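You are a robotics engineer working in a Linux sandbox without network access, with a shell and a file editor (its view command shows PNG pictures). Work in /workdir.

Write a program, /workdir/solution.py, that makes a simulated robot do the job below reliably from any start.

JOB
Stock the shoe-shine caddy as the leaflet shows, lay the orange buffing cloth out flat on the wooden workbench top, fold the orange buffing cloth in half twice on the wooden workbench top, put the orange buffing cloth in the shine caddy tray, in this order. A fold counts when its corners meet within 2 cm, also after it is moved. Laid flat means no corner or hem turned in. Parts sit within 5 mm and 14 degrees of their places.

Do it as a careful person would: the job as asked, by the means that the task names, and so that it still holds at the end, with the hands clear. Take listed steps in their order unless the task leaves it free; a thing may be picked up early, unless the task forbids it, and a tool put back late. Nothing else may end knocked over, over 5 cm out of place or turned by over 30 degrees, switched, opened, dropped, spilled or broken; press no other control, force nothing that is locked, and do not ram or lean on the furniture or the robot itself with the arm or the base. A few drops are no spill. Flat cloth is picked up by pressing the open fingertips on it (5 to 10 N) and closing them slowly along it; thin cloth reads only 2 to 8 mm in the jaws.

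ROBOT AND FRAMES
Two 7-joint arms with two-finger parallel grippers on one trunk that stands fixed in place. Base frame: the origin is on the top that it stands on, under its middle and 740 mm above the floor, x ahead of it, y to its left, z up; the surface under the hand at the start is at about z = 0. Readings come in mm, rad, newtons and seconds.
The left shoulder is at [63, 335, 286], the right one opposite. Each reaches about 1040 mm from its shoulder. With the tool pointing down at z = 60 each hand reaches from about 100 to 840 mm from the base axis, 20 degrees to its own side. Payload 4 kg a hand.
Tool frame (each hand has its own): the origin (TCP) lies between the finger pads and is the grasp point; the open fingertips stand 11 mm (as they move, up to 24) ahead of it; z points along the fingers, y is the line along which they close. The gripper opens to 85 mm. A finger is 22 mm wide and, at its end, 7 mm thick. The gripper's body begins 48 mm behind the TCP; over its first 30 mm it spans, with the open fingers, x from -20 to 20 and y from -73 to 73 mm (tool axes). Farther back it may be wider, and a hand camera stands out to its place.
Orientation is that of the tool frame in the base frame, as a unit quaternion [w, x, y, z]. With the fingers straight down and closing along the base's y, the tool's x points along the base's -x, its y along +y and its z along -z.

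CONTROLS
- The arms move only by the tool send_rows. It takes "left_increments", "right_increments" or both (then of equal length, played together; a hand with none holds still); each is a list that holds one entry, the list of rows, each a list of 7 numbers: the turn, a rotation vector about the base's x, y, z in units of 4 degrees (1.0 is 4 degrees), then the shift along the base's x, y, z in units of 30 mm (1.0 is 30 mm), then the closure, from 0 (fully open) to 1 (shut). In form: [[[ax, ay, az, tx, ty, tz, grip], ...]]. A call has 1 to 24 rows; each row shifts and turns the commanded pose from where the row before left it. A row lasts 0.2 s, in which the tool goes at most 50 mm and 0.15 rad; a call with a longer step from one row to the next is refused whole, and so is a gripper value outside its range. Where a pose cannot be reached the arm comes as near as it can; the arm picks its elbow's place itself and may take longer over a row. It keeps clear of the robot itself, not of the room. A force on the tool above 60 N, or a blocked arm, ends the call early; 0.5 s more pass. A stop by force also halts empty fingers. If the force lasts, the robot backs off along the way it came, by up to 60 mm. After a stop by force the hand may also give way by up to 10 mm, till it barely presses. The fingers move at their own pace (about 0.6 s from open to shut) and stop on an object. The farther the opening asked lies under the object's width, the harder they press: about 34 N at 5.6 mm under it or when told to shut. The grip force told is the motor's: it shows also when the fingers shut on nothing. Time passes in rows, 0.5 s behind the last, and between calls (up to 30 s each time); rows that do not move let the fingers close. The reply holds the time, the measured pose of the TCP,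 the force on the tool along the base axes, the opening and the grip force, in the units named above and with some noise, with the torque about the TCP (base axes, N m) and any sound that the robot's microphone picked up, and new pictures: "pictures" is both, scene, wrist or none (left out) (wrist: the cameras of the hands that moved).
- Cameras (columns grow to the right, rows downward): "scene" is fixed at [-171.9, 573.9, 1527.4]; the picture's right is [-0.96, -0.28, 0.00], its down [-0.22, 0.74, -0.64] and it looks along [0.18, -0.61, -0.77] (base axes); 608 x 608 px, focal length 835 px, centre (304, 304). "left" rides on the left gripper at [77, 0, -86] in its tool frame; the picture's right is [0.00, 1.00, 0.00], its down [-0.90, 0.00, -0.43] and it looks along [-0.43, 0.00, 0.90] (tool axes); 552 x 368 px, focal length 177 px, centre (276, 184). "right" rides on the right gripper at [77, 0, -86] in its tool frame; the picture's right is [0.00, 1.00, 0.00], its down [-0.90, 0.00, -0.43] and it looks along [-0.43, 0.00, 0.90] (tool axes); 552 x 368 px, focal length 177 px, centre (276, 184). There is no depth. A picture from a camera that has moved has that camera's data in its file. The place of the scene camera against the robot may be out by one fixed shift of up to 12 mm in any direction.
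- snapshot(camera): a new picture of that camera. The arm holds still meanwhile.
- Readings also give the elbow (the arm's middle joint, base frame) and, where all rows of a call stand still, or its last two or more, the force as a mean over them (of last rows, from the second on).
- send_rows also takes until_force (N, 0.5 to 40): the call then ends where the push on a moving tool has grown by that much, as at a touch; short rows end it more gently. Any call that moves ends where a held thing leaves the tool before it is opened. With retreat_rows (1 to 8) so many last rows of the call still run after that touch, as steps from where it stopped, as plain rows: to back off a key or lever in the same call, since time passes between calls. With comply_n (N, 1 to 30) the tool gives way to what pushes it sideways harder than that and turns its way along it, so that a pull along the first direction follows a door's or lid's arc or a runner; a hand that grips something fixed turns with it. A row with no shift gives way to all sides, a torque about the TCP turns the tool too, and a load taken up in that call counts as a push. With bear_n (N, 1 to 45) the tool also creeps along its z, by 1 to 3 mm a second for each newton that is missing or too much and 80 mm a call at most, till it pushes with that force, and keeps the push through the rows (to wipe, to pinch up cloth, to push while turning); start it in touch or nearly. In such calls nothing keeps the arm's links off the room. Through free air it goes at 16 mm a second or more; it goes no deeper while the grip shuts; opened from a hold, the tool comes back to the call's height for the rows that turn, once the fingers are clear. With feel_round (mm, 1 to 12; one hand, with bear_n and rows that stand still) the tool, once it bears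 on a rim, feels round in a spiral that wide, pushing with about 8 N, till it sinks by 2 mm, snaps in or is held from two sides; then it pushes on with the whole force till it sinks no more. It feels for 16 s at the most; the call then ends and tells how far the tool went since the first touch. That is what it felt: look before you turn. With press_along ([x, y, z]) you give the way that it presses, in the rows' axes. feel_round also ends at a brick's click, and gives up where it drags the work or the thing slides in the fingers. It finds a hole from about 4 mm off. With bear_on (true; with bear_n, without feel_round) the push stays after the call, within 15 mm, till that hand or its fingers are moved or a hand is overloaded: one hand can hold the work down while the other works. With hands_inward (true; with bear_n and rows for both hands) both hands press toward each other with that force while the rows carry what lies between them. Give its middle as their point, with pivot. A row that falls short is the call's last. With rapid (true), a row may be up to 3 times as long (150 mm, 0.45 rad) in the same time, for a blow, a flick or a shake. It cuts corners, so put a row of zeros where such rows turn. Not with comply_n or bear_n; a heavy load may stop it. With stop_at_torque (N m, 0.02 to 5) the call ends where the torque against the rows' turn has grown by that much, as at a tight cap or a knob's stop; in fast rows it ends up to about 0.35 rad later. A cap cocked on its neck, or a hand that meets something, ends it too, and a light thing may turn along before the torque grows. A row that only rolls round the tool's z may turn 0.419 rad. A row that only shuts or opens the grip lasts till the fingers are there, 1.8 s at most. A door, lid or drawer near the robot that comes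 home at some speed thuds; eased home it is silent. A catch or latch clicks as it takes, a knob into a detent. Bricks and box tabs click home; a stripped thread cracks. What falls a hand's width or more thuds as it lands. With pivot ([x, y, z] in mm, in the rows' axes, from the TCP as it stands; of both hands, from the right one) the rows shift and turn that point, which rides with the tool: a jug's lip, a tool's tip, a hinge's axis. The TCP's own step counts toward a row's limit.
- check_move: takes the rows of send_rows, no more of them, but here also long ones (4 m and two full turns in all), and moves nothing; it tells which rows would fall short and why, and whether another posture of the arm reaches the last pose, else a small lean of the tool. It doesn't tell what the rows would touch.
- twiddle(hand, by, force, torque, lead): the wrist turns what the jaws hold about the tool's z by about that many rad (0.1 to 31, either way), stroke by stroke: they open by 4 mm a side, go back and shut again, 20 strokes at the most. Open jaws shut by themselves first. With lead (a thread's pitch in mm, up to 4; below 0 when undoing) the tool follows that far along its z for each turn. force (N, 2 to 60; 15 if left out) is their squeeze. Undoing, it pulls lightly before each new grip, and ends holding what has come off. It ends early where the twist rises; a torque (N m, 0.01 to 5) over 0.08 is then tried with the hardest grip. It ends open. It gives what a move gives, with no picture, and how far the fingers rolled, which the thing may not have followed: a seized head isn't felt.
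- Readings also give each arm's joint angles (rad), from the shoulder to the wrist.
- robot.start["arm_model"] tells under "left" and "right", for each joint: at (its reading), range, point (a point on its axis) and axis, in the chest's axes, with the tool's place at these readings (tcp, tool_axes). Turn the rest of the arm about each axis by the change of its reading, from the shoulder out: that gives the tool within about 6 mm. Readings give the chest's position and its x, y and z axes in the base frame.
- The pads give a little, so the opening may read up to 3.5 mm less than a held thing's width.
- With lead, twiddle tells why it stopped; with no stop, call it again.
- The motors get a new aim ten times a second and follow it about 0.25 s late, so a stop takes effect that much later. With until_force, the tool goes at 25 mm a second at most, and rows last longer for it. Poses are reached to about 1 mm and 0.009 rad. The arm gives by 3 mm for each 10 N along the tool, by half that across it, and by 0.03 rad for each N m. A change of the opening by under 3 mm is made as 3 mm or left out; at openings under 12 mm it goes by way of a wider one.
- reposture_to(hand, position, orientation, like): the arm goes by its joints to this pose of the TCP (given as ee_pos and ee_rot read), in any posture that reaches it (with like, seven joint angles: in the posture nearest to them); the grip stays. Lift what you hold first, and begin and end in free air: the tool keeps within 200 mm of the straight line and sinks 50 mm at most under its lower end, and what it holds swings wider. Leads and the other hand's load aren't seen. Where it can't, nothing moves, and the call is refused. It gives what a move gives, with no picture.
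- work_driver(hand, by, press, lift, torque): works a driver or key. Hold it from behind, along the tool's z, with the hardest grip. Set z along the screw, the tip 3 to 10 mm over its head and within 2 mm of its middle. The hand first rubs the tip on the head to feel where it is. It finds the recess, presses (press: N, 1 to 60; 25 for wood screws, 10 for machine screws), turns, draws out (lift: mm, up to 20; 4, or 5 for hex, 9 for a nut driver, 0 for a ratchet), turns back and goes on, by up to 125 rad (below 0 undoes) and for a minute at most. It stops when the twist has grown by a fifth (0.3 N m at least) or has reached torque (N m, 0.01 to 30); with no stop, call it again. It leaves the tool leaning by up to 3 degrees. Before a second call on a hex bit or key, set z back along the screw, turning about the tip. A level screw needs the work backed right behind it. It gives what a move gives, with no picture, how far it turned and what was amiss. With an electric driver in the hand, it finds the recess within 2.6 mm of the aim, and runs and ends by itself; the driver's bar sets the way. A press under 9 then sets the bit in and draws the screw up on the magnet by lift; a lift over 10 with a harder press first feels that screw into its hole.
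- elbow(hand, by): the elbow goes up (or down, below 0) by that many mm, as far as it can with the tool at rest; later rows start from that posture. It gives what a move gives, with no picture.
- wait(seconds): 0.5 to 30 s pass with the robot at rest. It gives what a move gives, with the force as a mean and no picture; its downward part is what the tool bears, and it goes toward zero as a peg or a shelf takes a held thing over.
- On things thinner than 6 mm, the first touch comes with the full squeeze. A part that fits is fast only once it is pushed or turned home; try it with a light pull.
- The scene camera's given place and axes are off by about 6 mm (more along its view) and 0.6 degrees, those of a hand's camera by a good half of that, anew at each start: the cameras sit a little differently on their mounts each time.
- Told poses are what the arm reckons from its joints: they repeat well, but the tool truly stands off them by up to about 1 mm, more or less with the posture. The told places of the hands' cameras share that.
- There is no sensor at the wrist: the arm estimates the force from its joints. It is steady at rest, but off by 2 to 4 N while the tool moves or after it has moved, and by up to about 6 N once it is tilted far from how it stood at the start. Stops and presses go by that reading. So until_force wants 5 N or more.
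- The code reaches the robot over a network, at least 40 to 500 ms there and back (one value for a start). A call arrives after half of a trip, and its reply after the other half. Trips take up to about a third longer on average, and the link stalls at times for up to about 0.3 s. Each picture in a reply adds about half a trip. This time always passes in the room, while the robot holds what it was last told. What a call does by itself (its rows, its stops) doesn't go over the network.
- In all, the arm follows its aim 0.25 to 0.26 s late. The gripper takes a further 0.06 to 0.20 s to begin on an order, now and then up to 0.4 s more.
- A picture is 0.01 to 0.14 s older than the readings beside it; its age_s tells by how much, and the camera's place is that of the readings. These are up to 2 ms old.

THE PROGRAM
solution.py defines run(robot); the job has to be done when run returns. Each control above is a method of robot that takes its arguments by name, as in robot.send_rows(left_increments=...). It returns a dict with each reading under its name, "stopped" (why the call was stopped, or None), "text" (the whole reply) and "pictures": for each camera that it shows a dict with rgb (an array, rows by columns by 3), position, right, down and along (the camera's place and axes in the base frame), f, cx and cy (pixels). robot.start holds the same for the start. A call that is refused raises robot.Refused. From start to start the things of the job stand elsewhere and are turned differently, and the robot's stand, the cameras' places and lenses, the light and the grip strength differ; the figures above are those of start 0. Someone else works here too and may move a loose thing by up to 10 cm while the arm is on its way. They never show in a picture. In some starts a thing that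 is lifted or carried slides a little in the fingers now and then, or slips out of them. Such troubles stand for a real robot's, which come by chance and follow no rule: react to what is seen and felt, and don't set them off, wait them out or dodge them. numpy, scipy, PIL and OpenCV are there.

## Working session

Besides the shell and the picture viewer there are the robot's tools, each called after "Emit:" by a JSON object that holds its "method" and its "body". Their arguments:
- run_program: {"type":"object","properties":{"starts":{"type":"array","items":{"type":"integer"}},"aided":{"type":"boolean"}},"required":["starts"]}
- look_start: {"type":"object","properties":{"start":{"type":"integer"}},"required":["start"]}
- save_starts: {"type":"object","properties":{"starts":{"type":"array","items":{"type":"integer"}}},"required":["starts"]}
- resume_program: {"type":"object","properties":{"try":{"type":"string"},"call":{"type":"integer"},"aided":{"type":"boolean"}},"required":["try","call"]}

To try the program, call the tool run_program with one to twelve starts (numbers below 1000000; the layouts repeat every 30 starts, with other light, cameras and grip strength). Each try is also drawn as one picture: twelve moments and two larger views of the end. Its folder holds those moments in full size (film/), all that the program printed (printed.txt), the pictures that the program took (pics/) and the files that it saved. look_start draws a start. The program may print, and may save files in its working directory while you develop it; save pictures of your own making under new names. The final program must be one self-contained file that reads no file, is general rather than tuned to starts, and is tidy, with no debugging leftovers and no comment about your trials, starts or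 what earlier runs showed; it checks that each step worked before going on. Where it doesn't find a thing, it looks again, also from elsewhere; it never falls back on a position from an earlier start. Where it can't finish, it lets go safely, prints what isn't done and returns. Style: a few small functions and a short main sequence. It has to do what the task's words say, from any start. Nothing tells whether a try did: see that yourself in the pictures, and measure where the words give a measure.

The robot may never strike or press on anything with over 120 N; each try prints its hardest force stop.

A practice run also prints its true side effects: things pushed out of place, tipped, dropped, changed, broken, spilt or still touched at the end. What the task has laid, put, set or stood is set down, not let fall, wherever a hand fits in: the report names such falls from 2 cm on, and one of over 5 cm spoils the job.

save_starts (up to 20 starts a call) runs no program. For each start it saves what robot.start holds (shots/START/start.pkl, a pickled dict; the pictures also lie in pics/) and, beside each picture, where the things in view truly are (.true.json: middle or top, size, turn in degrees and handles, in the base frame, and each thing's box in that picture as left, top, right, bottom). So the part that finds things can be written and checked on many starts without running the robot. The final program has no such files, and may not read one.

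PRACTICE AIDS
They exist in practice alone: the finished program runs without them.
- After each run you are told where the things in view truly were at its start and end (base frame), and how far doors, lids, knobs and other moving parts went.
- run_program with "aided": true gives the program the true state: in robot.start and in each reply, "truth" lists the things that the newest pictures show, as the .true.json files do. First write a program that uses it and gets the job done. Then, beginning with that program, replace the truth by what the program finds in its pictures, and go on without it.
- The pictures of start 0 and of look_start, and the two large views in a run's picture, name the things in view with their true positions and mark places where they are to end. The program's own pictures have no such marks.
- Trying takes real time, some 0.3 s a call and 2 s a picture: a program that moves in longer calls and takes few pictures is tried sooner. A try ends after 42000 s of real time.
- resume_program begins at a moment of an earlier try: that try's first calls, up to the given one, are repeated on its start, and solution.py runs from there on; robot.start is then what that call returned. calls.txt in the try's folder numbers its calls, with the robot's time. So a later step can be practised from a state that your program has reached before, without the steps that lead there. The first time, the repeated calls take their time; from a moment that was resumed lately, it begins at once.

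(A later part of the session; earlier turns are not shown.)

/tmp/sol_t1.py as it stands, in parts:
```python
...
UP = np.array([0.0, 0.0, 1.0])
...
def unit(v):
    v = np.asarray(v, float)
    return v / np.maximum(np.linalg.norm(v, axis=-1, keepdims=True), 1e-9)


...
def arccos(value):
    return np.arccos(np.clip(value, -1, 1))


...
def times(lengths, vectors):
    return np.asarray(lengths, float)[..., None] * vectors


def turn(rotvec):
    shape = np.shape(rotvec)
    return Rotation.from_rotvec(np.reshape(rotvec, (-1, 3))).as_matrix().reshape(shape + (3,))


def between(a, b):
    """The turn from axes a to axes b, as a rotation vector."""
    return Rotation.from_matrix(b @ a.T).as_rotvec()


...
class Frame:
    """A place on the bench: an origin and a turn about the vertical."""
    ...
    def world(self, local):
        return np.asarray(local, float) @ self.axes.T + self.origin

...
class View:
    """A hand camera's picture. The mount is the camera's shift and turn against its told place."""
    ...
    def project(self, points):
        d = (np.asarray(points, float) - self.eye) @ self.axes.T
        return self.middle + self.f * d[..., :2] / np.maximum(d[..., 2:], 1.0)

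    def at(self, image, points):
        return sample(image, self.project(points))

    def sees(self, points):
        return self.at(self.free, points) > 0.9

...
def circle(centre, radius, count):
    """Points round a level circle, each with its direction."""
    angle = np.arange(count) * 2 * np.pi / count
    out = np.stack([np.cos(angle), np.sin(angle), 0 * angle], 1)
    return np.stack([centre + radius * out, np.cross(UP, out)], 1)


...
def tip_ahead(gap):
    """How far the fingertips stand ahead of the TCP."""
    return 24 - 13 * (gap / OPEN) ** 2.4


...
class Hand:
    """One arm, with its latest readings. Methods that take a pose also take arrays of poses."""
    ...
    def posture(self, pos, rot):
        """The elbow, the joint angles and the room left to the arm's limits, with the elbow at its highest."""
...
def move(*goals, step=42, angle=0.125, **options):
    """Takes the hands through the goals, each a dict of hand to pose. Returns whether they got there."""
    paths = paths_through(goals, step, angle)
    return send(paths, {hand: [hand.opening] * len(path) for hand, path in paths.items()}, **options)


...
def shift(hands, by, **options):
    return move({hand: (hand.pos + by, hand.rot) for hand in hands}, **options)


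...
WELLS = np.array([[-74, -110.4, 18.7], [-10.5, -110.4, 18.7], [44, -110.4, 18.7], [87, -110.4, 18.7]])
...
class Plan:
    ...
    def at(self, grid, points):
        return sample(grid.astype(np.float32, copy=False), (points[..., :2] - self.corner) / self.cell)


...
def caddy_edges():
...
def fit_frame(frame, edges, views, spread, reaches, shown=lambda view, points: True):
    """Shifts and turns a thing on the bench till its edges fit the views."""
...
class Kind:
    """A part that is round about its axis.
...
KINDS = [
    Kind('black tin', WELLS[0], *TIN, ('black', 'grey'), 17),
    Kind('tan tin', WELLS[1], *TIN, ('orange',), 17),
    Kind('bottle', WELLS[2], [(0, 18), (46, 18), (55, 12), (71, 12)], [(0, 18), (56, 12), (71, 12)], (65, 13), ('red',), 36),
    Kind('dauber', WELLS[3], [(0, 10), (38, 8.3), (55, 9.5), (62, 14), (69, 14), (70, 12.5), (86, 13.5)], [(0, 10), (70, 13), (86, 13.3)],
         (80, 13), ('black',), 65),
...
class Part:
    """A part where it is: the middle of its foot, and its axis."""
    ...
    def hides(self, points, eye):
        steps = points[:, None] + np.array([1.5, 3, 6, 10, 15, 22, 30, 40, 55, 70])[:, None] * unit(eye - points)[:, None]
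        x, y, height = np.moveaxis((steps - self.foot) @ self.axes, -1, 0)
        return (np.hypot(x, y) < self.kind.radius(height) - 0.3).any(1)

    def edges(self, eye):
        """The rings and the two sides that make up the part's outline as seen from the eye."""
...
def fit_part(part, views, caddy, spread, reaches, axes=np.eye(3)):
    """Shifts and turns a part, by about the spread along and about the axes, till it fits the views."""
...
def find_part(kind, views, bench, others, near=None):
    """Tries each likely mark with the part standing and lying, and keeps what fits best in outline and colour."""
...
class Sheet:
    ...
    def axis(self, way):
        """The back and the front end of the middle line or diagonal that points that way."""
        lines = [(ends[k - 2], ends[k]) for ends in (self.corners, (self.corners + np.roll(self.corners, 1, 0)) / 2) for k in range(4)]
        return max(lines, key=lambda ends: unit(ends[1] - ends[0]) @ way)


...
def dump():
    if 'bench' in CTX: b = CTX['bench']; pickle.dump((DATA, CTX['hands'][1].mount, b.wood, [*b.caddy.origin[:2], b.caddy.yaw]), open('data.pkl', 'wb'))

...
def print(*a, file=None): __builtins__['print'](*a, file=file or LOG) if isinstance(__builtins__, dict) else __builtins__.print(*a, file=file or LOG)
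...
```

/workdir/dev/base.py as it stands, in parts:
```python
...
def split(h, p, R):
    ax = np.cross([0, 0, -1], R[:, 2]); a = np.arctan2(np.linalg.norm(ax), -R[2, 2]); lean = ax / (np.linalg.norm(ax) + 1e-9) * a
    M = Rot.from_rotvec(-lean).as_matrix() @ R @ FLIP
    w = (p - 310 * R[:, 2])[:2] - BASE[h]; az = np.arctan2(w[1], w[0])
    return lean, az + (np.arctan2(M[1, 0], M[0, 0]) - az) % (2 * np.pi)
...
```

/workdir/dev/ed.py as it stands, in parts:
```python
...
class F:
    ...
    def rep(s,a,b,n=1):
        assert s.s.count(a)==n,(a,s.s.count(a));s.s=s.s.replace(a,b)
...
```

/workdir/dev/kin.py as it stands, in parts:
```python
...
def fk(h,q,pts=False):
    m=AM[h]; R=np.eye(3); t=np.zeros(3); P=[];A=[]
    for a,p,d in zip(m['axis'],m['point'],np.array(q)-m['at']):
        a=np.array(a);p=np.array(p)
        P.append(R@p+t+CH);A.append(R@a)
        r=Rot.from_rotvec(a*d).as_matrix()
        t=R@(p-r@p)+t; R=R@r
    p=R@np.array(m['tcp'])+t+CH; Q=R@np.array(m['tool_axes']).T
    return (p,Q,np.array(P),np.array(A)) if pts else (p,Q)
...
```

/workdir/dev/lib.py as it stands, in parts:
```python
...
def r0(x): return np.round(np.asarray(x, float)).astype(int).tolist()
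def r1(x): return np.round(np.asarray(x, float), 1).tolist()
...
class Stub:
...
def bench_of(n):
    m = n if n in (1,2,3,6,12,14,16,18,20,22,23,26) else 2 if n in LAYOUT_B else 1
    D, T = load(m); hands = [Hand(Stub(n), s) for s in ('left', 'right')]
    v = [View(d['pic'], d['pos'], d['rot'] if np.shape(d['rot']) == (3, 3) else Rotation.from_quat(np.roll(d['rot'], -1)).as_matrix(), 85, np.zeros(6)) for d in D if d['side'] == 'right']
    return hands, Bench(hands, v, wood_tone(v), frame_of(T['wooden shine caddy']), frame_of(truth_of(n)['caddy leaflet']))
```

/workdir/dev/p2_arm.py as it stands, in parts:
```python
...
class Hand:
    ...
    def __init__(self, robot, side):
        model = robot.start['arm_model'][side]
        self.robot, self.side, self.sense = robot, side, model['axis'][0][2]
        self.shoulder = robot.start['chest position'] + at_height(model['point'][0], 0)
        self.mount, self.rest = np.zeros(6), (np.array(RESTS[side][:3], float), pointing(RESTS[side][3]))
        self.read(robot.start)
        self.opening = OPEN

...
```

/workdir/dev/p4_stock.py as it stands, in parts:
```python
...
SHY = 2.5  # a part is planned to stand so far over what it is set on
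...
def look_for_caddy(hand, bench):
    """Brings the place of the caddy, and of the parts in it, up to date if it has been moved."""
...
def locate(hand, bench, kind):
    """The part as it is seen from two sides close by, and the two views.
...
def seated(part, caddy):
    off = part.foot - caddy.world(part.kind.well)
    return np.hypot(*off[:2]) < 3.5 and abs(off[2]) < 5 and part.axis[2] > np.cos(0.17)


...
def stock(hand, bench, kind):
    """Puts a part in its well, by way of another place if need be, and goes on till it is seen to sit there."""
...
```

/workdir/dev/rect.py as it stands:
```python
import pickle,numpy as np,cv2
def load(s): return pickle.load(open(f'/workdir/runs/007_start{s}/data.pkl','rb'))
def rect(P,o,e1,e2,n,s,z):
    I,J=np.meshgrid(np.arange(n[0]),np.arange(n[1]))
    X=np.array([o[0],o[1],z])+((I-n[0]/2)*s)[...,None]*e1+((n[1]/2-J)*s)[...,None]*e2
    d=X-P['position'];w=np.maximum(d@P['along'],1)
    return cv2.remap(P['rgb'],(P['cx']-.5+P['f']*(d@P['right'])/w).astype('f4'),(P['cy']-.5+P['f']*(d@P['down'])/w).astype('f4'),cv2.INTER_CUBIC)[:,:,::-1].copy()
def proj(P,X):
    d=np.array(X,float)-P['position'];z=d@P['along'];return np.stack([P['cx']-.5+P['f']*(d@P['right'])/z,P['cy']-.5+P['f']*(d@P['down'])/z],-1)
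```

```bash
cd /workdir/dev; cat > t_held2.py <<'EOF'
from lib import *
TRUE = dict(zip([k.name for k in KINDS], ('black polish tin', 'tan polish tin', 'leather cream bottle', 'polish dauber')))
H=[]
for f in sorted(glob.glob('/workdir/runs/0[345][0-9]_start*/data.pkl')):
    if f.split('/')[3][:3] not in ('038','045','057'): continue
    P=pickle.load(open(f,'rb')); D,mount,wood,cad=P[:4]
    for d in D:
        if d['tag']=='held': H.append((f.split('/')[3],d['t'],d['parts'],d['T'][TRUE[d['parts'][0][0]]],d['views'][0],mount,cad))
pickle.dump(H,open('/tmp/held.pkl','wb')); print(len(H)); print(H[0][3], H[0][5], H[0][6])
EOF
python3 t_held2.py
cat > t_held3.py <<'EOF'
from lib import *
H=pickle.load(open('/tmp/held.pkl','rb')); ims=[]
for name,t,parts,T,v,mount,cad in H:
    if parts[0][0]=='bottle' and name in ('057_start37','045_start7','038_start14','045_start9','057_start8','057_start33'):
        K=KINDS[2]; W=View(*v,mount); e=Part(K,*parts[0][1:]); e=Part(K,np.array(T['centre'])-K.length/2*e.axis,e.axis)
        c=W.project(e.at(50)).round().astype(int); S=5; im=cv2.resize(v[0]['rgb'][c[1]-60:c[1]+60,c[0]-55:c[0]+55,::-1],None,fx=S,fy=S,interpolation=cv2.INTER_CUBIC).copy()
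        for p,col in ((e,(0,255,0)),(Part(K,*parts[1][1:]),(255,0,0))):
            E=p.edges(W.eye)[:,0]; E=E[~p.hides(E,W.eye)&W.sees(E)]
            for q in W.project(E): cv2.circle(im,tuple(((q-c+[55.5,60.5])*S).astype(int)),2,col,-1)
        ims.append(im)
cv2.imwrite('/tmp/a.jpg',np.vstack([np.hstack(ims[:3]),np.hstack(ims[3:6])]))
EOF
python3 t_held3.py
```

```text
137
{'name': 'black polish tin', 'centre': [37.0, -460.0, 64.0], 'size': [54.0, 54.0, 24.0], 'yaw': -6.0, 'tilt': 3, 'foot_top_z': [50.0, 78.0]} [8.15128082e-01 2.31585036e+00 9.59281240e-01 9.99093087e-04
 3.42546457e-03 4.82599964e-03] [np.float64(145.53700307360472), np.float64(-534.4770737894518), np.float64(4.711444145064812)]
```

View /tmp/a.jpg

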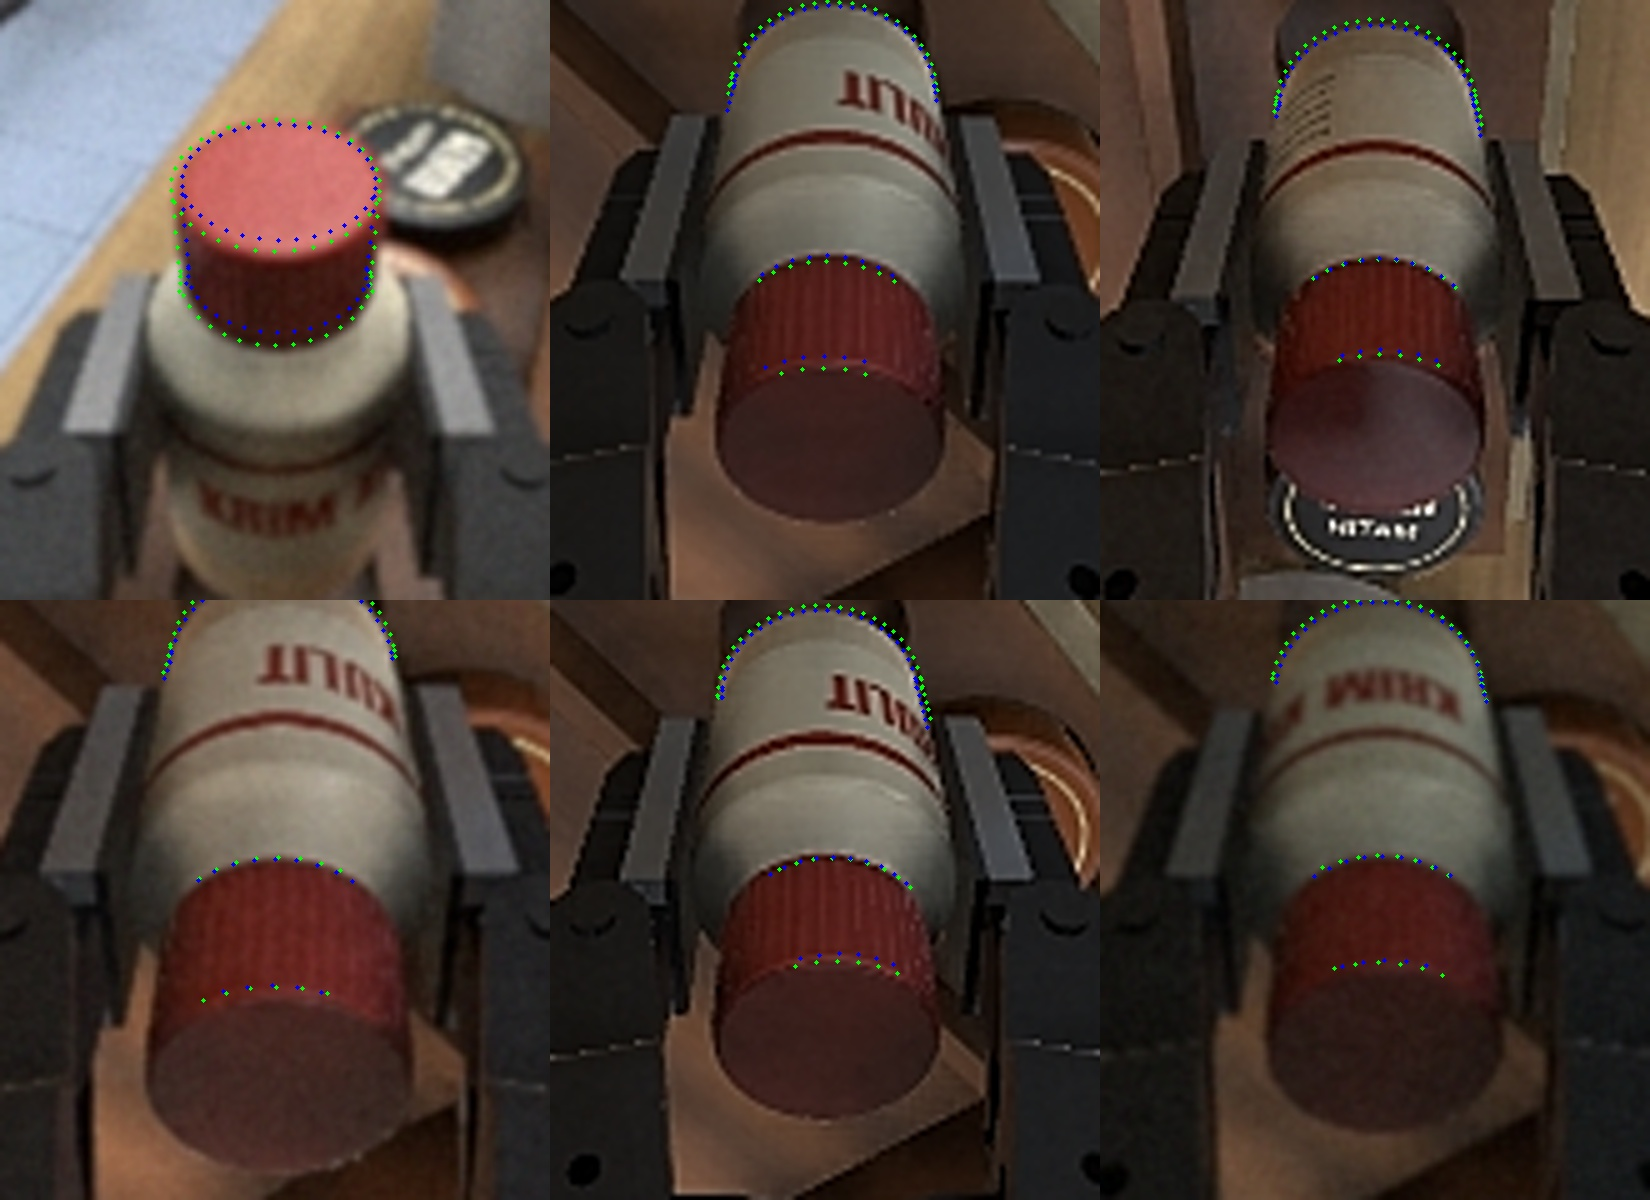

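```bash
cd /workdir/dev; cat ed.py; cp p1_view.py old_p1.py; python3 - <<'EOF'
from ed import F
with F('p1_view') as f:
    f.rep('''        finger = [(x * half, gap / 2 + y, z) for x in (-1, 1) for half, ys, z in
                  ((12, (-1, 9), tip_ahead(gap) + 1), (14, (-2, 18), tip_ahead(gap) - 36), (20, (-15, 40), -50)) for y in ys]
        for side in (-1, 1):
            corners = self.project(pos + np.multiply(finger, [1, side, 1]) @ rot.T)
''','''        finger = [(x * half, gap / 2 + y, z) for half, ys, z in ((12, (-1, 9), tip_ahead(gap) + 1), (14, (-1, 18), tip_ahead(gap) - 36),
                                                                 (20, (0, 34), -40), (20, (-15, 40), -50)) for x in (-1, 1) for y in ys]
        for side, piece in product((-1, 1), (finger[:12], finger[8:])):
            corners = self.project(pos + np.multiply(piece, [1, side, 1]) @ rot.T)
''')
EOF
cat > t_held3.py <<'EOF'
from lib import *
H=pickle.load(open('/tmp/held.pkl','rb')); ims=[]
for name,t,parts,T,v,mount,cad in H:
    if (parts[0][0],name) in [('bottle','057_start37'),('bottle','045_start9')]+[('dauber',n) for n in ('045_start27','045_start9','057_start33','038_start0')]:
        K=[k for k in KINDS if k.name==parts[0][0]][0]; W=View(*v,mount); e=Part(K,*parts[0][1:]); e=Part(K,np.array(T['centre'])-K.length/2*e.axis,e.axis)
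        c=np.array([276,240]); S=3; rgb=np.clip(v[0]['rgb']*1.6,0,255).astype(np.uint8); rgb[...,2][W.free==0]=110; im=cv2.resize(rgb[c[1]-100:c[1]+100,c[0]-70:c[0]+70,::-1],None,fx=S,fy=S,interpolation=cv2.INTER_CUBIC).copy()
        for p,col in ((e,(0,255,0)),):
            E=p.edges(W.eye)[:,0]; E=E[~p.hides(E,W.eye)]
            for q in W.project(E): cv2.circle(im,tuple(((q-c+[70.5,100.5])*S).astype(int)),1,col,-1)
        ims.append(im); print(name,t,T['size'])
ims+=[0*ims[0]]*(-len(ims)%4)
cv2.imwrite('/tmp/a.jpg',np.vstack([np.hstack(ims[:4]),np.hstack(ims[4:8])]))
EOF
python3 t_held3.py
```

```text
import re
class F:
    def __init__(s,p): s.p='/workdir/dev/'+p+'.py';s.s=open(s.p).read()
    def sub(s,name,new,kind='def'):
        m=re.search(r'^%s %s[(:].*?(?=^\n\n|\Z)'%(kind,name),s.s,re.S|re.M);assert m,name
        s.s=s.s[:m.start()]+new.lstrip('\n')+s.s[m.end()+(0 if new else 2):]
    def rep(s,a,b,n=1):
        assert s.s.count(a)==n,(a,s.s.count(a));s.s=s.s.replace(a,b)
    def __enter__(s): return s
    def __exit__(s,t,*a):
        if t is None: open(s.p,'w').write(s.s)
038_start0 254.6 [28.0, 28.0, 86.0]
045_start27 577.1 [28.0, 28.0, 86.0]
045_start9 239.5 [36.0, 36.0, 71.0]
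045_start9 294.3 [28.0, 28.0, 86.0]
057_start33 272.8 [28.0, 28.0, 86.0]
057_start33 384.8 [28.0, 28.0, 86.0]
057_start37 258.5 [36.0, 36.0, 71.0]
```

View /tmp/a.jpg

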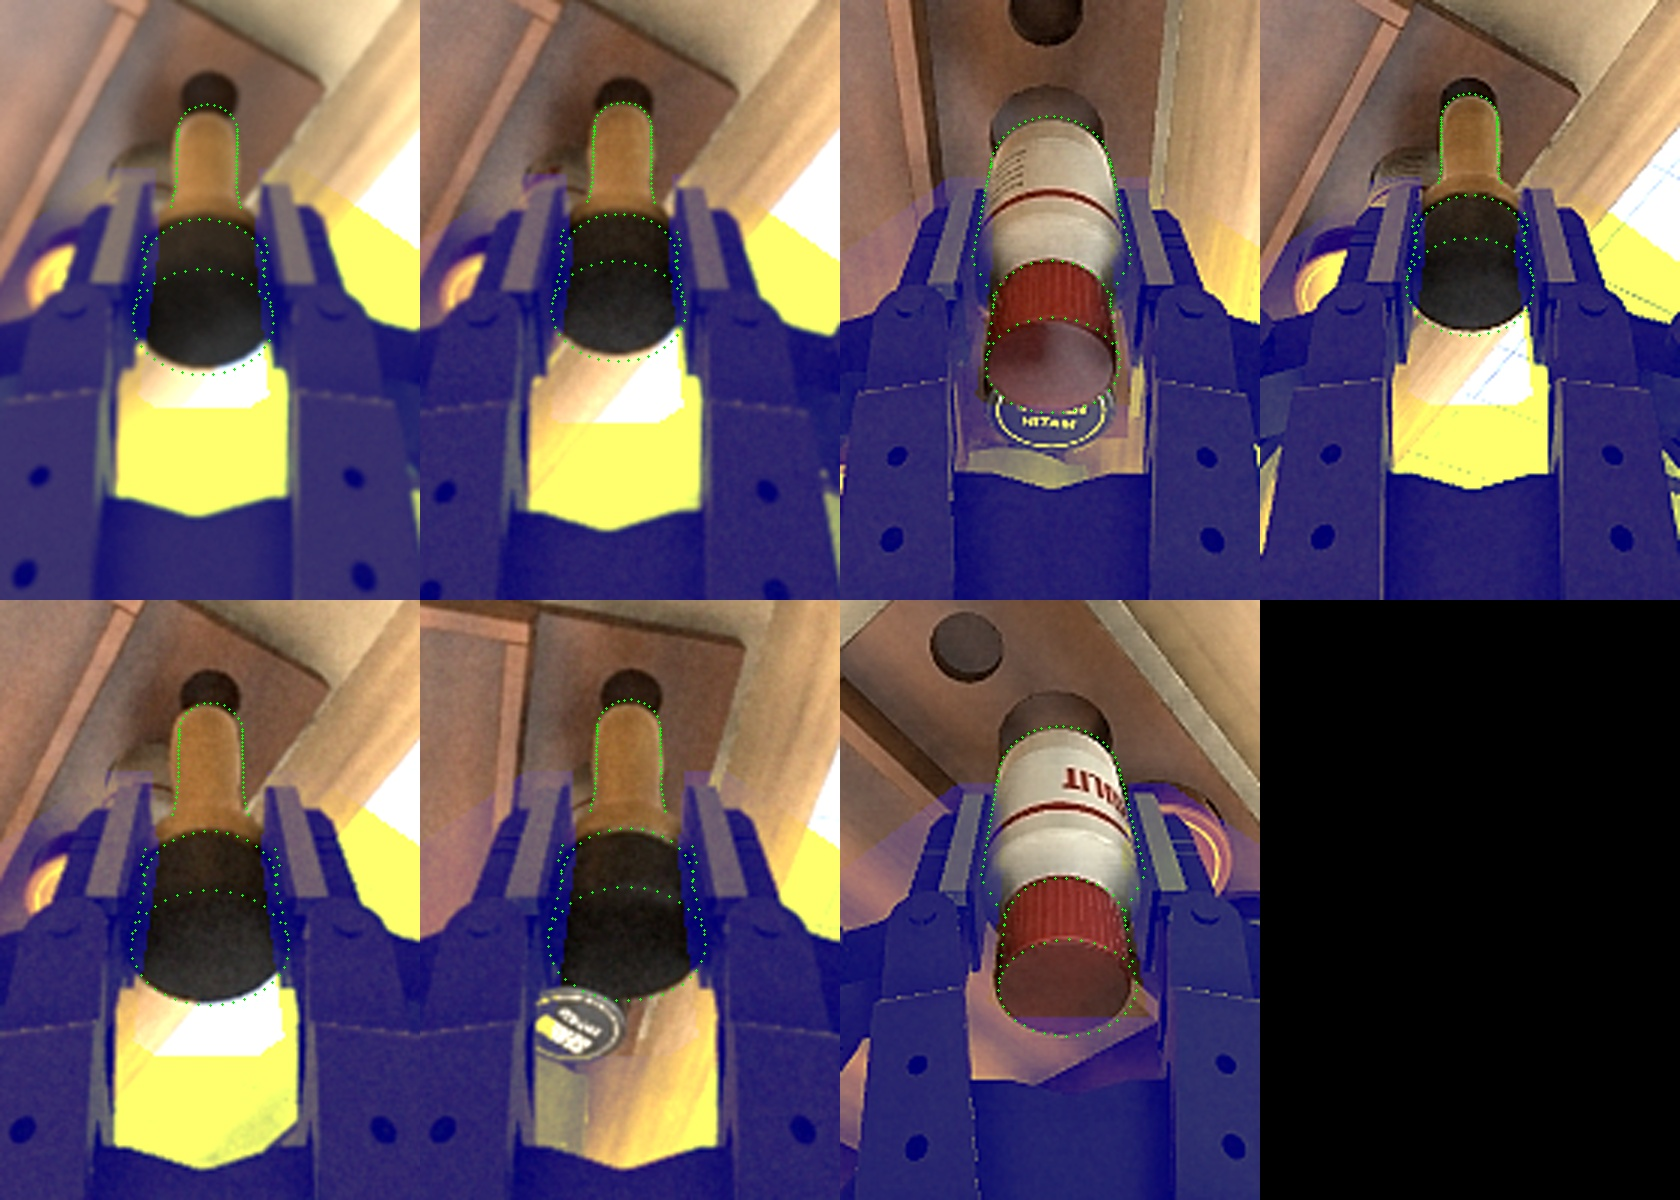

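```bash
cd /workdir/dev; cat > t_held4.py <<'EOF'
from lib import *
H=pickle.load(open('/tmp/held.pkl','rb')); W={i:View(*h[4],h[5]) for i,h in enumerate(H)}
def test(K,spread,slids=(0,5,10,-5),show=False):
    E=[];Q=[]
    for i,(name,t,parts,T,v,mount,cad) in enumerate(H):
        if parts[0][0]!=K.name: continue
        e=Part(K,*parts[0][1:]); c=Frame(*cad)
        p,q=max((fit_part(Part(K,e.foot-s*UP,e.axis),[W[i]],c,spread,(9,6,4,3,2,2),v[2]) for s in slids),key=lambda f:f[1])
        q0=fit_part(e,[W[i]],c,[1e-3]*6,(2,2,2))[1]
        d=(p.at(K.length/2)-T['centre']); d0=e.at(K.length/2)-T['centre']; x=unit(v[2][:,0]*[1,1,0]+1e-3*v[2][:,2]*[1,1,0])
        E.append([d@x,d@np.cross(UP,x),d[2],np.degrees(arccos(p.axis[2]))-T['tilt'],q,q0,np.hypot(*(p.foot-e.foot)[:2])])
        if show and (np.linalg.norm(d)>2.6 or np.linalg.norm(d0)>3 or E[-1][-1]>2): print('  ',name,t,r1(d0),r1(d),r1(E[-1][3]),round(q,2),round(q0,2),'foot moved',r1(E[-1][-1]))
    E=np.array(E); print(K.name,spread,'med',r1(np.median(E[:,:4],0)),'rms',r1(np.sqrt((E[:,:4]**2).mean(0))),'max',r1(abs(E[:,:4]).max(0)),'q',r1(100*np.median(E[:,4:6],0)))
if __name__=='__main__':
  for sp in ([3,.3,3,.01,.08,.01],[.5,.3,3,.01,.03,.01]):
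    for r,rf,hf,rc in ((18,18,0,12),(17.6,17.6,0,12),(17.6,17.4,1,12),(17.8,17.5,0.5,11.8)):
        print(r,rf,hf,rc,end=' ');test(Kind('bottle', WELLS[2], [(0, r), (46, r), (55, rc), (71, rc)], [(hf, rf), (56, rc), (71, rc)], (65, 13), ('red',), 36),sp)
    for rt,rf in ((13.3,10),(12.8,10),(12.8,9.5)):
        print(rt,rf,end=' ');test(Kind('dauber', WELLS[3], [(0, 10), (38, 8.3), (55, 9.5), (62, 14), (69, 14), (70, 12.5), (86, 13.5)], [(0, rf), (70, 13), (86, rt)],(80, 13), ('black',), 65),sp)
    test(KINDS[0],sp);test(KINDS[1],sp)
EOF
time python3 t_held4.py
```

```text
18 18 0 12 bottle [3, 0.3, 3, 0.01, 0.08, 0.01] med [-0.4, -0.0, -0.7, 0.3] rms [0.8, 0.4, 1.0, 1.1] max [1.5, 1.3, 2.8, 2.4] q [78.8, 54.0]
17.6 17.6 0 12 bottle [3, 0.3, 3, 0.01, 0.08, 0.01] med [0.1, -0.0, -0.3, -0.1] rms [0.8, 0.4, 1.4, 0.8] max [1.9, 1.3, 4.7, 1.9] q [80.0, 58.7]
17.6 17.4 1 12 bottle [3, 0.3, 3, 0.01, 0.08, 0.01] med [0.2, 0.0, 0.3, -0.2] rms [0.9, 0.4, 1.2, 0.6] max [2.0, 1.3, 2.8, 1.2] q [81.0, 53.5]
17.8 17.5 0.5 11.8 bottle [3, 0.3, 3, 0.01, 0.08, 0.01] med [0.6, -0.0, 0.8, 0.2] rms [1.1, 0.4, 1.7, 1.0] max [2.7, 1.3, 5.0, 2.2] q [80.0, 54.5]
13.3 10 dauber [3, 0.3, 3, 0.01, 0.08, 0.01] med [-0.4, -0.0, -0.4, 0.3] rms [1.3, 0.5, 2.2, 0.9] max [3.6, 1.5, 7.5, 3.1] q [68.2, 51.5]
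12.8 10 dauber [3, 0.3, 3, 0.01, 0.08, 0.01] med [-0.2, 0.0, 0.7, 0.1] rms [1.4, 0.5, 2.5, 1.0] max [5.5, 1.5, 9.1, 2.4] q [70.4, 52.4]
12.8 9.5 dauber [3, 0.3, 3, 0.01, 0.08, 0.01] med [-0.0, -0.0, 0.8, -0.0] rms [1.2, 0.5, 1.9, 0.9] max [3.4, 1.6, 6.7, 2.5] q [69.8, 52.3]
black tin [3, 0.3, 3, 0.01, 0.08, 0.01] med [-0.5, -0.1, -0.2, -0.6] rms [0.9, 0.5, 0.9, 1.6] max [3.6, 1.0, 4.3, 6.9] q [98.2, 73.4]
tan tin [3, 0.3, 3, 0.01, 0.08, 0.01] med [-0.6, -0.1, -0.2, -0.3] rms [0.8, 0.4, 0.5, 0.6] max [2.4, 1.0, 1.1, 1.6] q [98.9, 76.7]
18 18 0 12 bottle [0.5, 0.3, 3, 0.01, 0.03, 0.01] med [-0.3, -0.0, -0.2, 0.3] rms [0.5, 0.4, 0.9, 1.2] max [1.5, 1.3, 2.3, 2.7] q [78.2, 54.0]
17.6 17.6 0 12 bottle [0.5, 0.3, 3, 0.01, 0.03, 0.01] med [-0.1, -0.0, -0.1, -0.2] rms [0.5, 0.4, 0.9, 0.9] max [1.3, 1.3, 2.4, 2.2] q [79.5, 58.7]
17.6 17.4 1 12 bottle [0.5, 0.3, 3, 0.01, 0.03, 0.01] med [-0.1, -0.0, -0.3, -0.1] rms [0.5, 0.4, 0.9, 0.6] max [1.2, 1.3, 2.2, 1.5] q [79.7, 53.5]
17.8 17.5 0.5 11.8 bottle [0.5, 0.3, 3, 0.01, 0.03, 0.01] med [0.1, -0.0, 0.0, -0.3] rms [0.5, 0.4, 0.9, 0.9] max [1.3, 1.3, 2.4, 2.3] q [77.9, 54.5]
13.3 10 dauber [0.5, 0.3, 3, 0.01, 0.03, 0.01] med [-0.1, -0.0, 0.0, -0.1] rms [2.1, 0.5, 1.6, 1.1] max [9.2, 1.6, 5.9, 3.8] q [66.4, 51.5]
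12.8 10 dauber [0.5, 0.3, 3, 0.01, 0.03, 0.01] med [-0.3, 0.0, 0.7, -0.2] rms [2.1, 0.5, 1.9, 1.3] max [9.0, 1.6, 5.8, 4.2] q [67.5, 52.4]
12.8 9.5 dauber [0.5, 0.3, 3, 0.01, 0.03, 0.01] med [-0.1, 0.0, 0.5, -0.2] rms [2.1, 0.5, 1.7, 1.1] max [9.0, 1.6, 5.9, 4.1] q [67.4, 52.3]
black tin [0.5, 0.3, 3, 0.01, 0.03, 0.01] med [-0.4, -0.1, 0.1, -0.8] rms [0.6, 0.5, 0.5, 1.3] max [1.4, 1.0, 1.4, 3.0] q [97.0, 73.4]
tan tin [0.5, 0.3, 3, 0.01, 0.03, 0.01] med [-0.5, -0.1, -0.1, -0.4] rms [0.8, 0.4, 0.6, 0.7] max [2.1, 1.0, 1.2, 2.3] q [98.3, 76.7]
real	0m37.771s
user	0m36.587s
sys	0m1.364s
```

```bash
cd /workdir/dev; python3 - <<'EOF'
from t_held4 import *
D=Kind('dauber', WELLS[3], [(0, 10), (38, 8.3), (55, 9.5), (62, 14), (69, 14), (70, 12.5), (86, 13.5)], [(0, 9.5), (70, 13), (86, 12.9)],(80, 13), ('black',), 65)
B=Kind('bottle', WELLS[2], [(0, 17.6), (46, 18), (55, 12), (71, 12)], [(1, 17.4), (56, 12), (71, 12)], (65, 13), ('red',), 36)
for sp in ([.7,.3,3,.01,.04,.01],[1.2,.3,3,.01,.04,.01]):
    test(D,sp,show=True); test(B,sp,show=True)
EOF
```

```text
   038_start0 254.6 [0.9, -2.3, 0.6] [0.9, -1.9, 2.3] -0.1 0.54 0.46 foot moved 2.8
   045_start2 358.2 [0.4, 1.2, 2.1] [2.9, 8.1, 2.1] -3.6 0.63 0.36 foot moved 6.3
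   045_start27 577.1 [2.0, -3.1, 9.1] [1.7, -2.4, 2.1] 1.0 0.62 0.5 foot moved 1.8
   045_start8 475.4 [1.6, -1.0, -0.1] [0.4, 0.4, -0.4] 1.5 0.68 0.46 foot moved 3.8
   045_start9 294.3 [-1.0, 1.5, 9.3] [-0.5, 0.5, -1.4] 0.6 0.66 0.43 foot moved 0.8
   057_start30 335.6 [1.3, -1.4, 0.8] [0.9, -0.7, 1.1] -0.7 0.6 0.52 foot moved 2.2
   057_start31 301.0 [0.2, -0.1, -0.5] [3.5, 3.0, 2.8] 0.5 0.7 0.55 foot moved 3.3
   057_start35 506.1 [0.3, -1.0, 2.9] [0.1, -0.5, 1.2] 0.7 0.75 0.47 foot moved 1.8
   057_start40 283.2 [0.9, -0.8, -0.5] [-0.2, -0.0, -0.8] 0.0 0.71 0.57 foot moved 2.4
   057_start8 408.7 [0.6, -0.8, -0.1] [2.0, -2.3, 5.6] 1.8 0.64 0.47 foot moved 0.6
dauber [0.7, 0.3, 3, 0.01, 0.04, 0.01] med [-0.2, -0.0, 0.4, -0.1] rms [1.9, 0.5, 1.4, 0.9] max [8.6, 1.6, 5.6, 3.6] q [67.6, 52.1]
   045_start2 297.1 [-0.6, 0.3, 1.1] [0.3, 0.2, 0.9] -0.9 0.87 0.44 foot moved 2.7
   045_start9 239.5 [-0.2, 0.7, 5.2] [0.2, 0.2, -0.2] 0.7 0.8 0.33 foot moved 0.5
bottle [0.7, 0.3, 3, 0.01, 0.04, 0.01] med [-0.0, -0.0, -0.2, -0.1] rms [0.5, 0.4, 0.9, 0.6] max [1.0, 1.3, 2.4, 1.4] q [80.3, 53.6]
   038_start0 254.6 [0.9, -2.3, 0.6] [0.7, -1.5, 1.9] -0.0 0.57 0.46 foot moved 3.3
   038_start3 270.9 [0.8, -0.5, 1.4] [0.9, -2.0, 5.0] -0.5 0.59 0.47 foot moved 1.3
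   045_start0 299.9 [0.3, -2.0, 0.4] [-0.4, -0.4, 0.4] -0.8 0.61 0.48 foot moved 3.2
   045_start2 358.2 [0.4, 1.2, 2.1] [0.5, 1.2, 0.4] -0.6 0.69 0.36 foot moved 3.2
   045_start27 577.1 [2.0, -3.1, 9.1] [1.2, -1.6, 1.0] 0.6 0.66 0.5 foot moved 2.5
   045_start8 475.4 [1.6, -1.0, -0.1] [0.6, 0.2, -0.0] 1.6 0.69 0.46 foot moved 3.6
   045_start9 294.3 [-1.0, 1.5, 9.3] [0.1, -0.5, 0.0] 1.1 0.77 0.43 foot moved 1.5
   057_start30 335.6 [1.3, -1.4, 0.8] [0.4, -0.1, 0.3] -0.7 0.63 0.52 foot moved 2.9
   057_start31 301.0 [0.2, -0.1, -0.5] [2.3, 1.9, 1.9] 0.7 0.71 0.55 foot moved 1.5
   057_start35 506.1 [0.3, -1.0, 2.9] [0.0, -0.5, 1.2] 0.8 0.75 0.47 foot moved 2.0
   057_start40 283.2 [0.9, -0.8, -0.5] [-0.0, -0.1, -0.6] 0.2 0.71 0.57 foot moved 2.3
   057_start8 408.7 [0.6, -0.8, -0.1] [1.7, -1.9, 4.5] 1.4 0.6 0.47 foot moved 0.4
dauber [1.2, 0.3, 3, 0.01, 0.04, 0.01] med [-0.2, -0.0, 0.4, -0.1] rms [1.2, 0.5, 1.5, 0.7] max [3.0, 1.6, 5.0, 1.6] q [68.7, 52.1]
   045_start2 297.1 [-0.6, 0.3, 1.1] [0.2, 0.1, 0.6] -0.7 0.89 0.44 foot moved 2.6
   045_start9 239.5 [-0.2, 0.7, 5.2] [0.2, -0.0, 0.1] 0.8 0.81 0.33 foot moved 0.6
   057_start30 274.6 [0.2, -0.6, 2.7] [-0.3, -1.2, 3.0] -0.8 0.81 0.6 foot moved 0.7
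bottle [1.2, 0.3, 3, 0.01, 0.04, 0.01] med [0.1, -0.0, -0.1, -0.0] rms [0.6, 0.4, 1.0, 0.6] max [1.4, 1.3, 3.0, 1.3] q [80.9, 53.6]
```

```bash
cd /workdir/dev; python3 - <<'EOF'
from ed import F
with F('p3_find') as f:
    f.rep("[(0, 18), (46, 18), (55, 12), (71, 12)], [(0, 18), (56, 12), (71, 12)]","[(0, 17.6), (46, 18), (55, 12), (71, 12)], [(1, 17.4), (56, 12), (71, 12)]")
    f.rep("[(0, 10), (70, 13), (86, 13.3)]","[(0, 9.5), (70, 13), (86, 12.9)]")
    f.rep('''        axes = [UP, *(unit(UP + 0.35 * around[::3]) if kind.flat else around if mark[2] < 55 else [])]
''','''        axes = [UP, *(unit(UP + 0.35 * around[::3]) if kind.flat else unit(around + UP * np.clip((mark[2] - 30) / 50, 0, 1)))]
''')
    f.rep("standing and lying, and","standing and lying or leaning, and")
with F('p4_stock') as f:
    f.rep("[3, 0.3, 3, 0.01, 0.08, 0.01], (9, 6, 4, 3, 2, 2), hand.rot) for slid in (0, 5, 10)]","[1.2, 0.3, 3, 0.01, 0.04, 0.01], (9, 6, 4, 3, 2, 2), hand.rot) for slid in (-5, 0, 5, 10)]")
    f.rep("max(0.3, 0.15 + fit_part","max(0.5, 0.12 + fit_part")
    f.rep('''    if not move({hand: (pos + 18 * UP, rot)}, step=10):
        return
''','''    highest = pos[2] + max(expected.foot[2] - part.foot[2], 0) + 6
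    if not move({hand: (pos + 18 * UP, rot)}, step=10):
        return
''')
    f.rep("hand.pos[2] > pos[2] + 6 and","hand.pos[2] > highest and")
    f.rep("fit_frame(old, caddy_edges(), views, 3, (3, 2, 2))","fit_frame(old, caddy_edges(), views, 8, (6, 5, 4, 3, 2, 2))")
    f.rep("axis=1).max() > 2.5:","axis=1).max() > 1.6:")
    f.rep('''    well = Part(kind, bench.caddy.world(kind.well) + SHY * UP, UP)
    for _ in range(8):
        part, views = locate(hand, bench, kind)
        if seated(part, bench.caddy):
            return
        others = bench.others(kind)
''','''    for count in range(8):
        part, views = locate(hand, bench, kind)
        if seated(part, bench.caddy):
            return
        well, others = Part(kind, bench.caddy.world(kind.well) + SHY * UP, UP), bench.others(kind)
''')
    f.rep('''        shift([hand], 70 * UP, step=12)
''','''        shift([hand], 70 * UP, step=12)
        look_for_caddy(hand, bench)
''')
    f.rep('''    look_for_caddy(hand, bench)
    for kind in KINDS:
        stock(''','''    for kind in KINDS:
        stock(''')
    f.rep("for count in range(8):","for _ in range(8):")
EOF
cat > t_close.py <<'EOF'
from lib import *
import time
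TRUE = dict(zip([k.name for k in KINDS], ('black polish tin', 'tan polish tin', 'leather cream bottle', 'polish dauber')))
for s,tmin,tmax in ((37,280,470),(36,190,420),(8,0,620)):
    D,mount,wood,cad=pickle.load(open(f'/workdir/runs/057_start{s}/data.pkl','rb'))
    hands,b=bench_of(s%30); b.wood=wood; b.caddy=Frame(*cad)
    for d in D:
        if d['tag']=='close' and tmin<d['t']<tmax:
            V_=[View(*v,mount) for v in d['views']]; near=np.mean([v.pos for v in V_],0)
            for K in KINDS[2:]:
                T=d['T'][TRUE[K.name]]
                if np.linalg.norm((near-T['centre'])[:2])<60:
                    t=time.time(); p=find_part(K,V_,b,[],near); print(s,d['t'],K.name,p and (r1(p.at(K.length/2)-T['centre']),r0(np.degrees(arccos(p.axis[2])))),T['tilt'],round(time.time()-t,1))
EOF
python3 t_close.py
```

```text
37 285.1 bottle ([-0.6, -0.3, -0.3], 56) 56 0.3
37 324.9 dauber ([-0.1, 0.0, 1.5], 0) 0 1.5
37 370.9 dauber ([-0.1, -0.1, 1.0], 0) 0 1.5
37 426.1 bottle ([-0.6, -0.1, -0.0], 56) 56 0.4
37 445.6 bottle ([-0.5, -0.1, -0.1], 57) 56 0.4
37 462.5 bottle ([-0.3, -0.1, -0.5], 56) 56 0.3
37 462.5 dauber ([0.6, 0.0, 0.8], 1) 0 2.6
36 197.0 bottle ([0.3, -1.2, -0.3], 1) 0 2.0
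36 276.8 bottle ([-0.3, -1.4, -0.1], 0) 0 1.9
36 296.2 dauber ([0.5, -1.3, 0.9], 0) 0 3.1
36 332.3 bottle ([-0.3, -1.4, -0.3], 0) 0 2.0
36 332.3 dauber ([-0.0, -0.5, 1.0], 1) 0 3.2
36 381.3 bottle ([-0.4, -1.1, -0.3], 0) 0 0.8
36 398.3 bottle ([-0.0, -1.1, -0.5], 1) 0 2.0
36 398.3 dauber ([-0.2, -1.1, 1.0], 0) 0 3.2
36 417.2 bottle ([-0.5, -1.6, -0.6], 0) 0 2.0
36 417.2 dauber ([0.4, -0.7, 0.6], 0) 0 3.3
8 234.0 bottle ([0.1, 0.4, 0.1], 1) 0 2.0
8 277.9 bottle ([0.1, -0.2, 1.3], 1) 0 2.0
8 315.6 bottle ([-0.3, -0.4, 1.1], 1) 0 0.7
8 349.0 dauber ([-0.4, 0.6, 2.4], 88) 86 2.3
8 438.8 bottle ([-0.1, -0.0, 0.9], 1) 0 0.9
8 438.8 dauber ([-0.0, 0.4, 1.2], 1) 0 1.5
8 493.0 bottle ([-0.5, 0.5, 0.2], 1) 0 0.9
8 512.4 bottle ([-0.4, -0.1, 0.7], 1) 0 0.9
8 512.4 dauber ([0.3, 0.3, 1.0], 1) 0 2.1
8 532.2 bottle ([-0.0, 0.0, 0.9], 1) 0 1.0
8 532.2 dauber ([-0.2, 0.2, 1.2], 1) 0 1.9
```

```bash
cd /workdir/dev; cat > t_ik.py <<'EOF'
from lib import *
import re,ast
st=Stub(2).start; AM=st['arm_model']; CH=np.array(st['chest position'])
def fk(h,q):
    m=AM[h]; R=np.eye(3); t=CH.copy(); P=[];A=[]
    for a,p,r in zip(m['axis'],m['point'],turn(times(np.subtract(q,m['at']),np.array(m['axis'])))):
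        P.append(R@p+t);A.append(R@a); t=R@(p-r@p)+t; R=R@r
    return R@m['tcp']+t,R@np.array(m['tool_axes']).T,np.array(P),np.array(A)
def sim(h,q,goal,w,n=30,k=0):
    p0,R0,*_=fk(h,q); rv=between(R0,goal[1]); q=np.array(q); rg=np.array(AM[h]['range'])
    for s in np.r_[np.linspace(0,1,n+1)[1:],1,1]:
        p,R,P,A=fk(h,q); e=np.r_[p0+s*(goal[0]-p0)-p,300*between(R,turn(rv*s)@R0)]
        J=np.c_[np.cross(A,p-P),300*A].T*w
        q=np.clip(q+w*(J.T@np.linalg.solve(J@J.T+100*np.eye(6),e)),*rg.T)
    return q
S=[]
for s in (32,36,42,34):
    last={}
    for l in open(f'/workdir/runs/057_start{s}/moves.txt'):
        if l[0]=='#': continue
        for h,pos,q in re.findall(r" ([lr])(\[[^]]*\]) F\[[^]]*\] g\S+ q(\[[^]]*\])",l):
            h={'l':'left','r':'right'}[h]; q=np.array(ast.literal_eval(q))
            if h in last and ' send' in l and abs(q-last[h]).max()>0.4 and abs(q-last[h])[6]<2.2: S.append((s,l.split()[1:3],h,last[h],q))
            last[h]=q
S=S[::3]+[x for x in S if abs(x[4][2]-x[3][2])>0.45]
print(len(S))
for w in (np.ones(7),np.array([.7,.7,.7,.7,1,1,1]),np.array([1,1,1,1,.7,.7,.7])):
    E=[]
    for s,tag,h,a,b in S:
        g=fk(h,b); c=sim(h,a,g,w); H=Hand(Stub(2),h)
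        E.append((np.linalg.norm(fk(h,c)[2][3]-g[2][3]),np.linalg.norm(H.posture(g[0],g[1])[0]-g[2][3])))
        if w.min()==1 and max(E[-1])>110: print(s,tag,h,r1(a),r1(b),r1(c),r0(E[-1]))
    print(w,np.percentile(E,[50,90,99],axis=0).round().T)
EOF
python3 t_ik.py | sed 's/, /,/g' | cut -c1-200 | tail -70
```

```text
289
32 ['271.0','travel<look_from'] right [0.2,1.5,1.1,1.2,0.1,1.6,-2.0] [0.3,1.0,1.3,1.4,0.1,1.5,-2.0] [0.3,1.0,1.3,1.4,0.1,1.5,-2.0] [2,220]
36 ['260.0','travel<look_from'] right [-0.3,0.7,0.9,1.8,-0.6,1.0,-1.7] [-0.2,0.5,1.0,1.4,-0.4,1.4,-1.9] [-0.2,0.5,1.0,1.4,-0.4,1.4,-1.9] [5,114]
32 ['261.6','stock<stock_caddy'] right [-0.6,0.9,0.6,1.4,-0.8,1.0,-1.4] [0.1,1.5,1.1,1.2,0.0,1.5,-2.0] [0.1,1.5,1.1,1.2,0.0,1.5,-2.0] [0,208]
[1. 1. 1. 1. 1. 1. 1.] [[  2.  12.  34.]
 [ 14.  77. 106.]]
[0.7 0.7 0.7 0.7 1.  1.  1. ] [[  6.  33.  44.]
 [ 14.  77. 106.]]
[1.  1.  1.  1.  0.7 0.7 0.7] [[  6.  55.  66.]
 [ 14.  77. 106.]]
```

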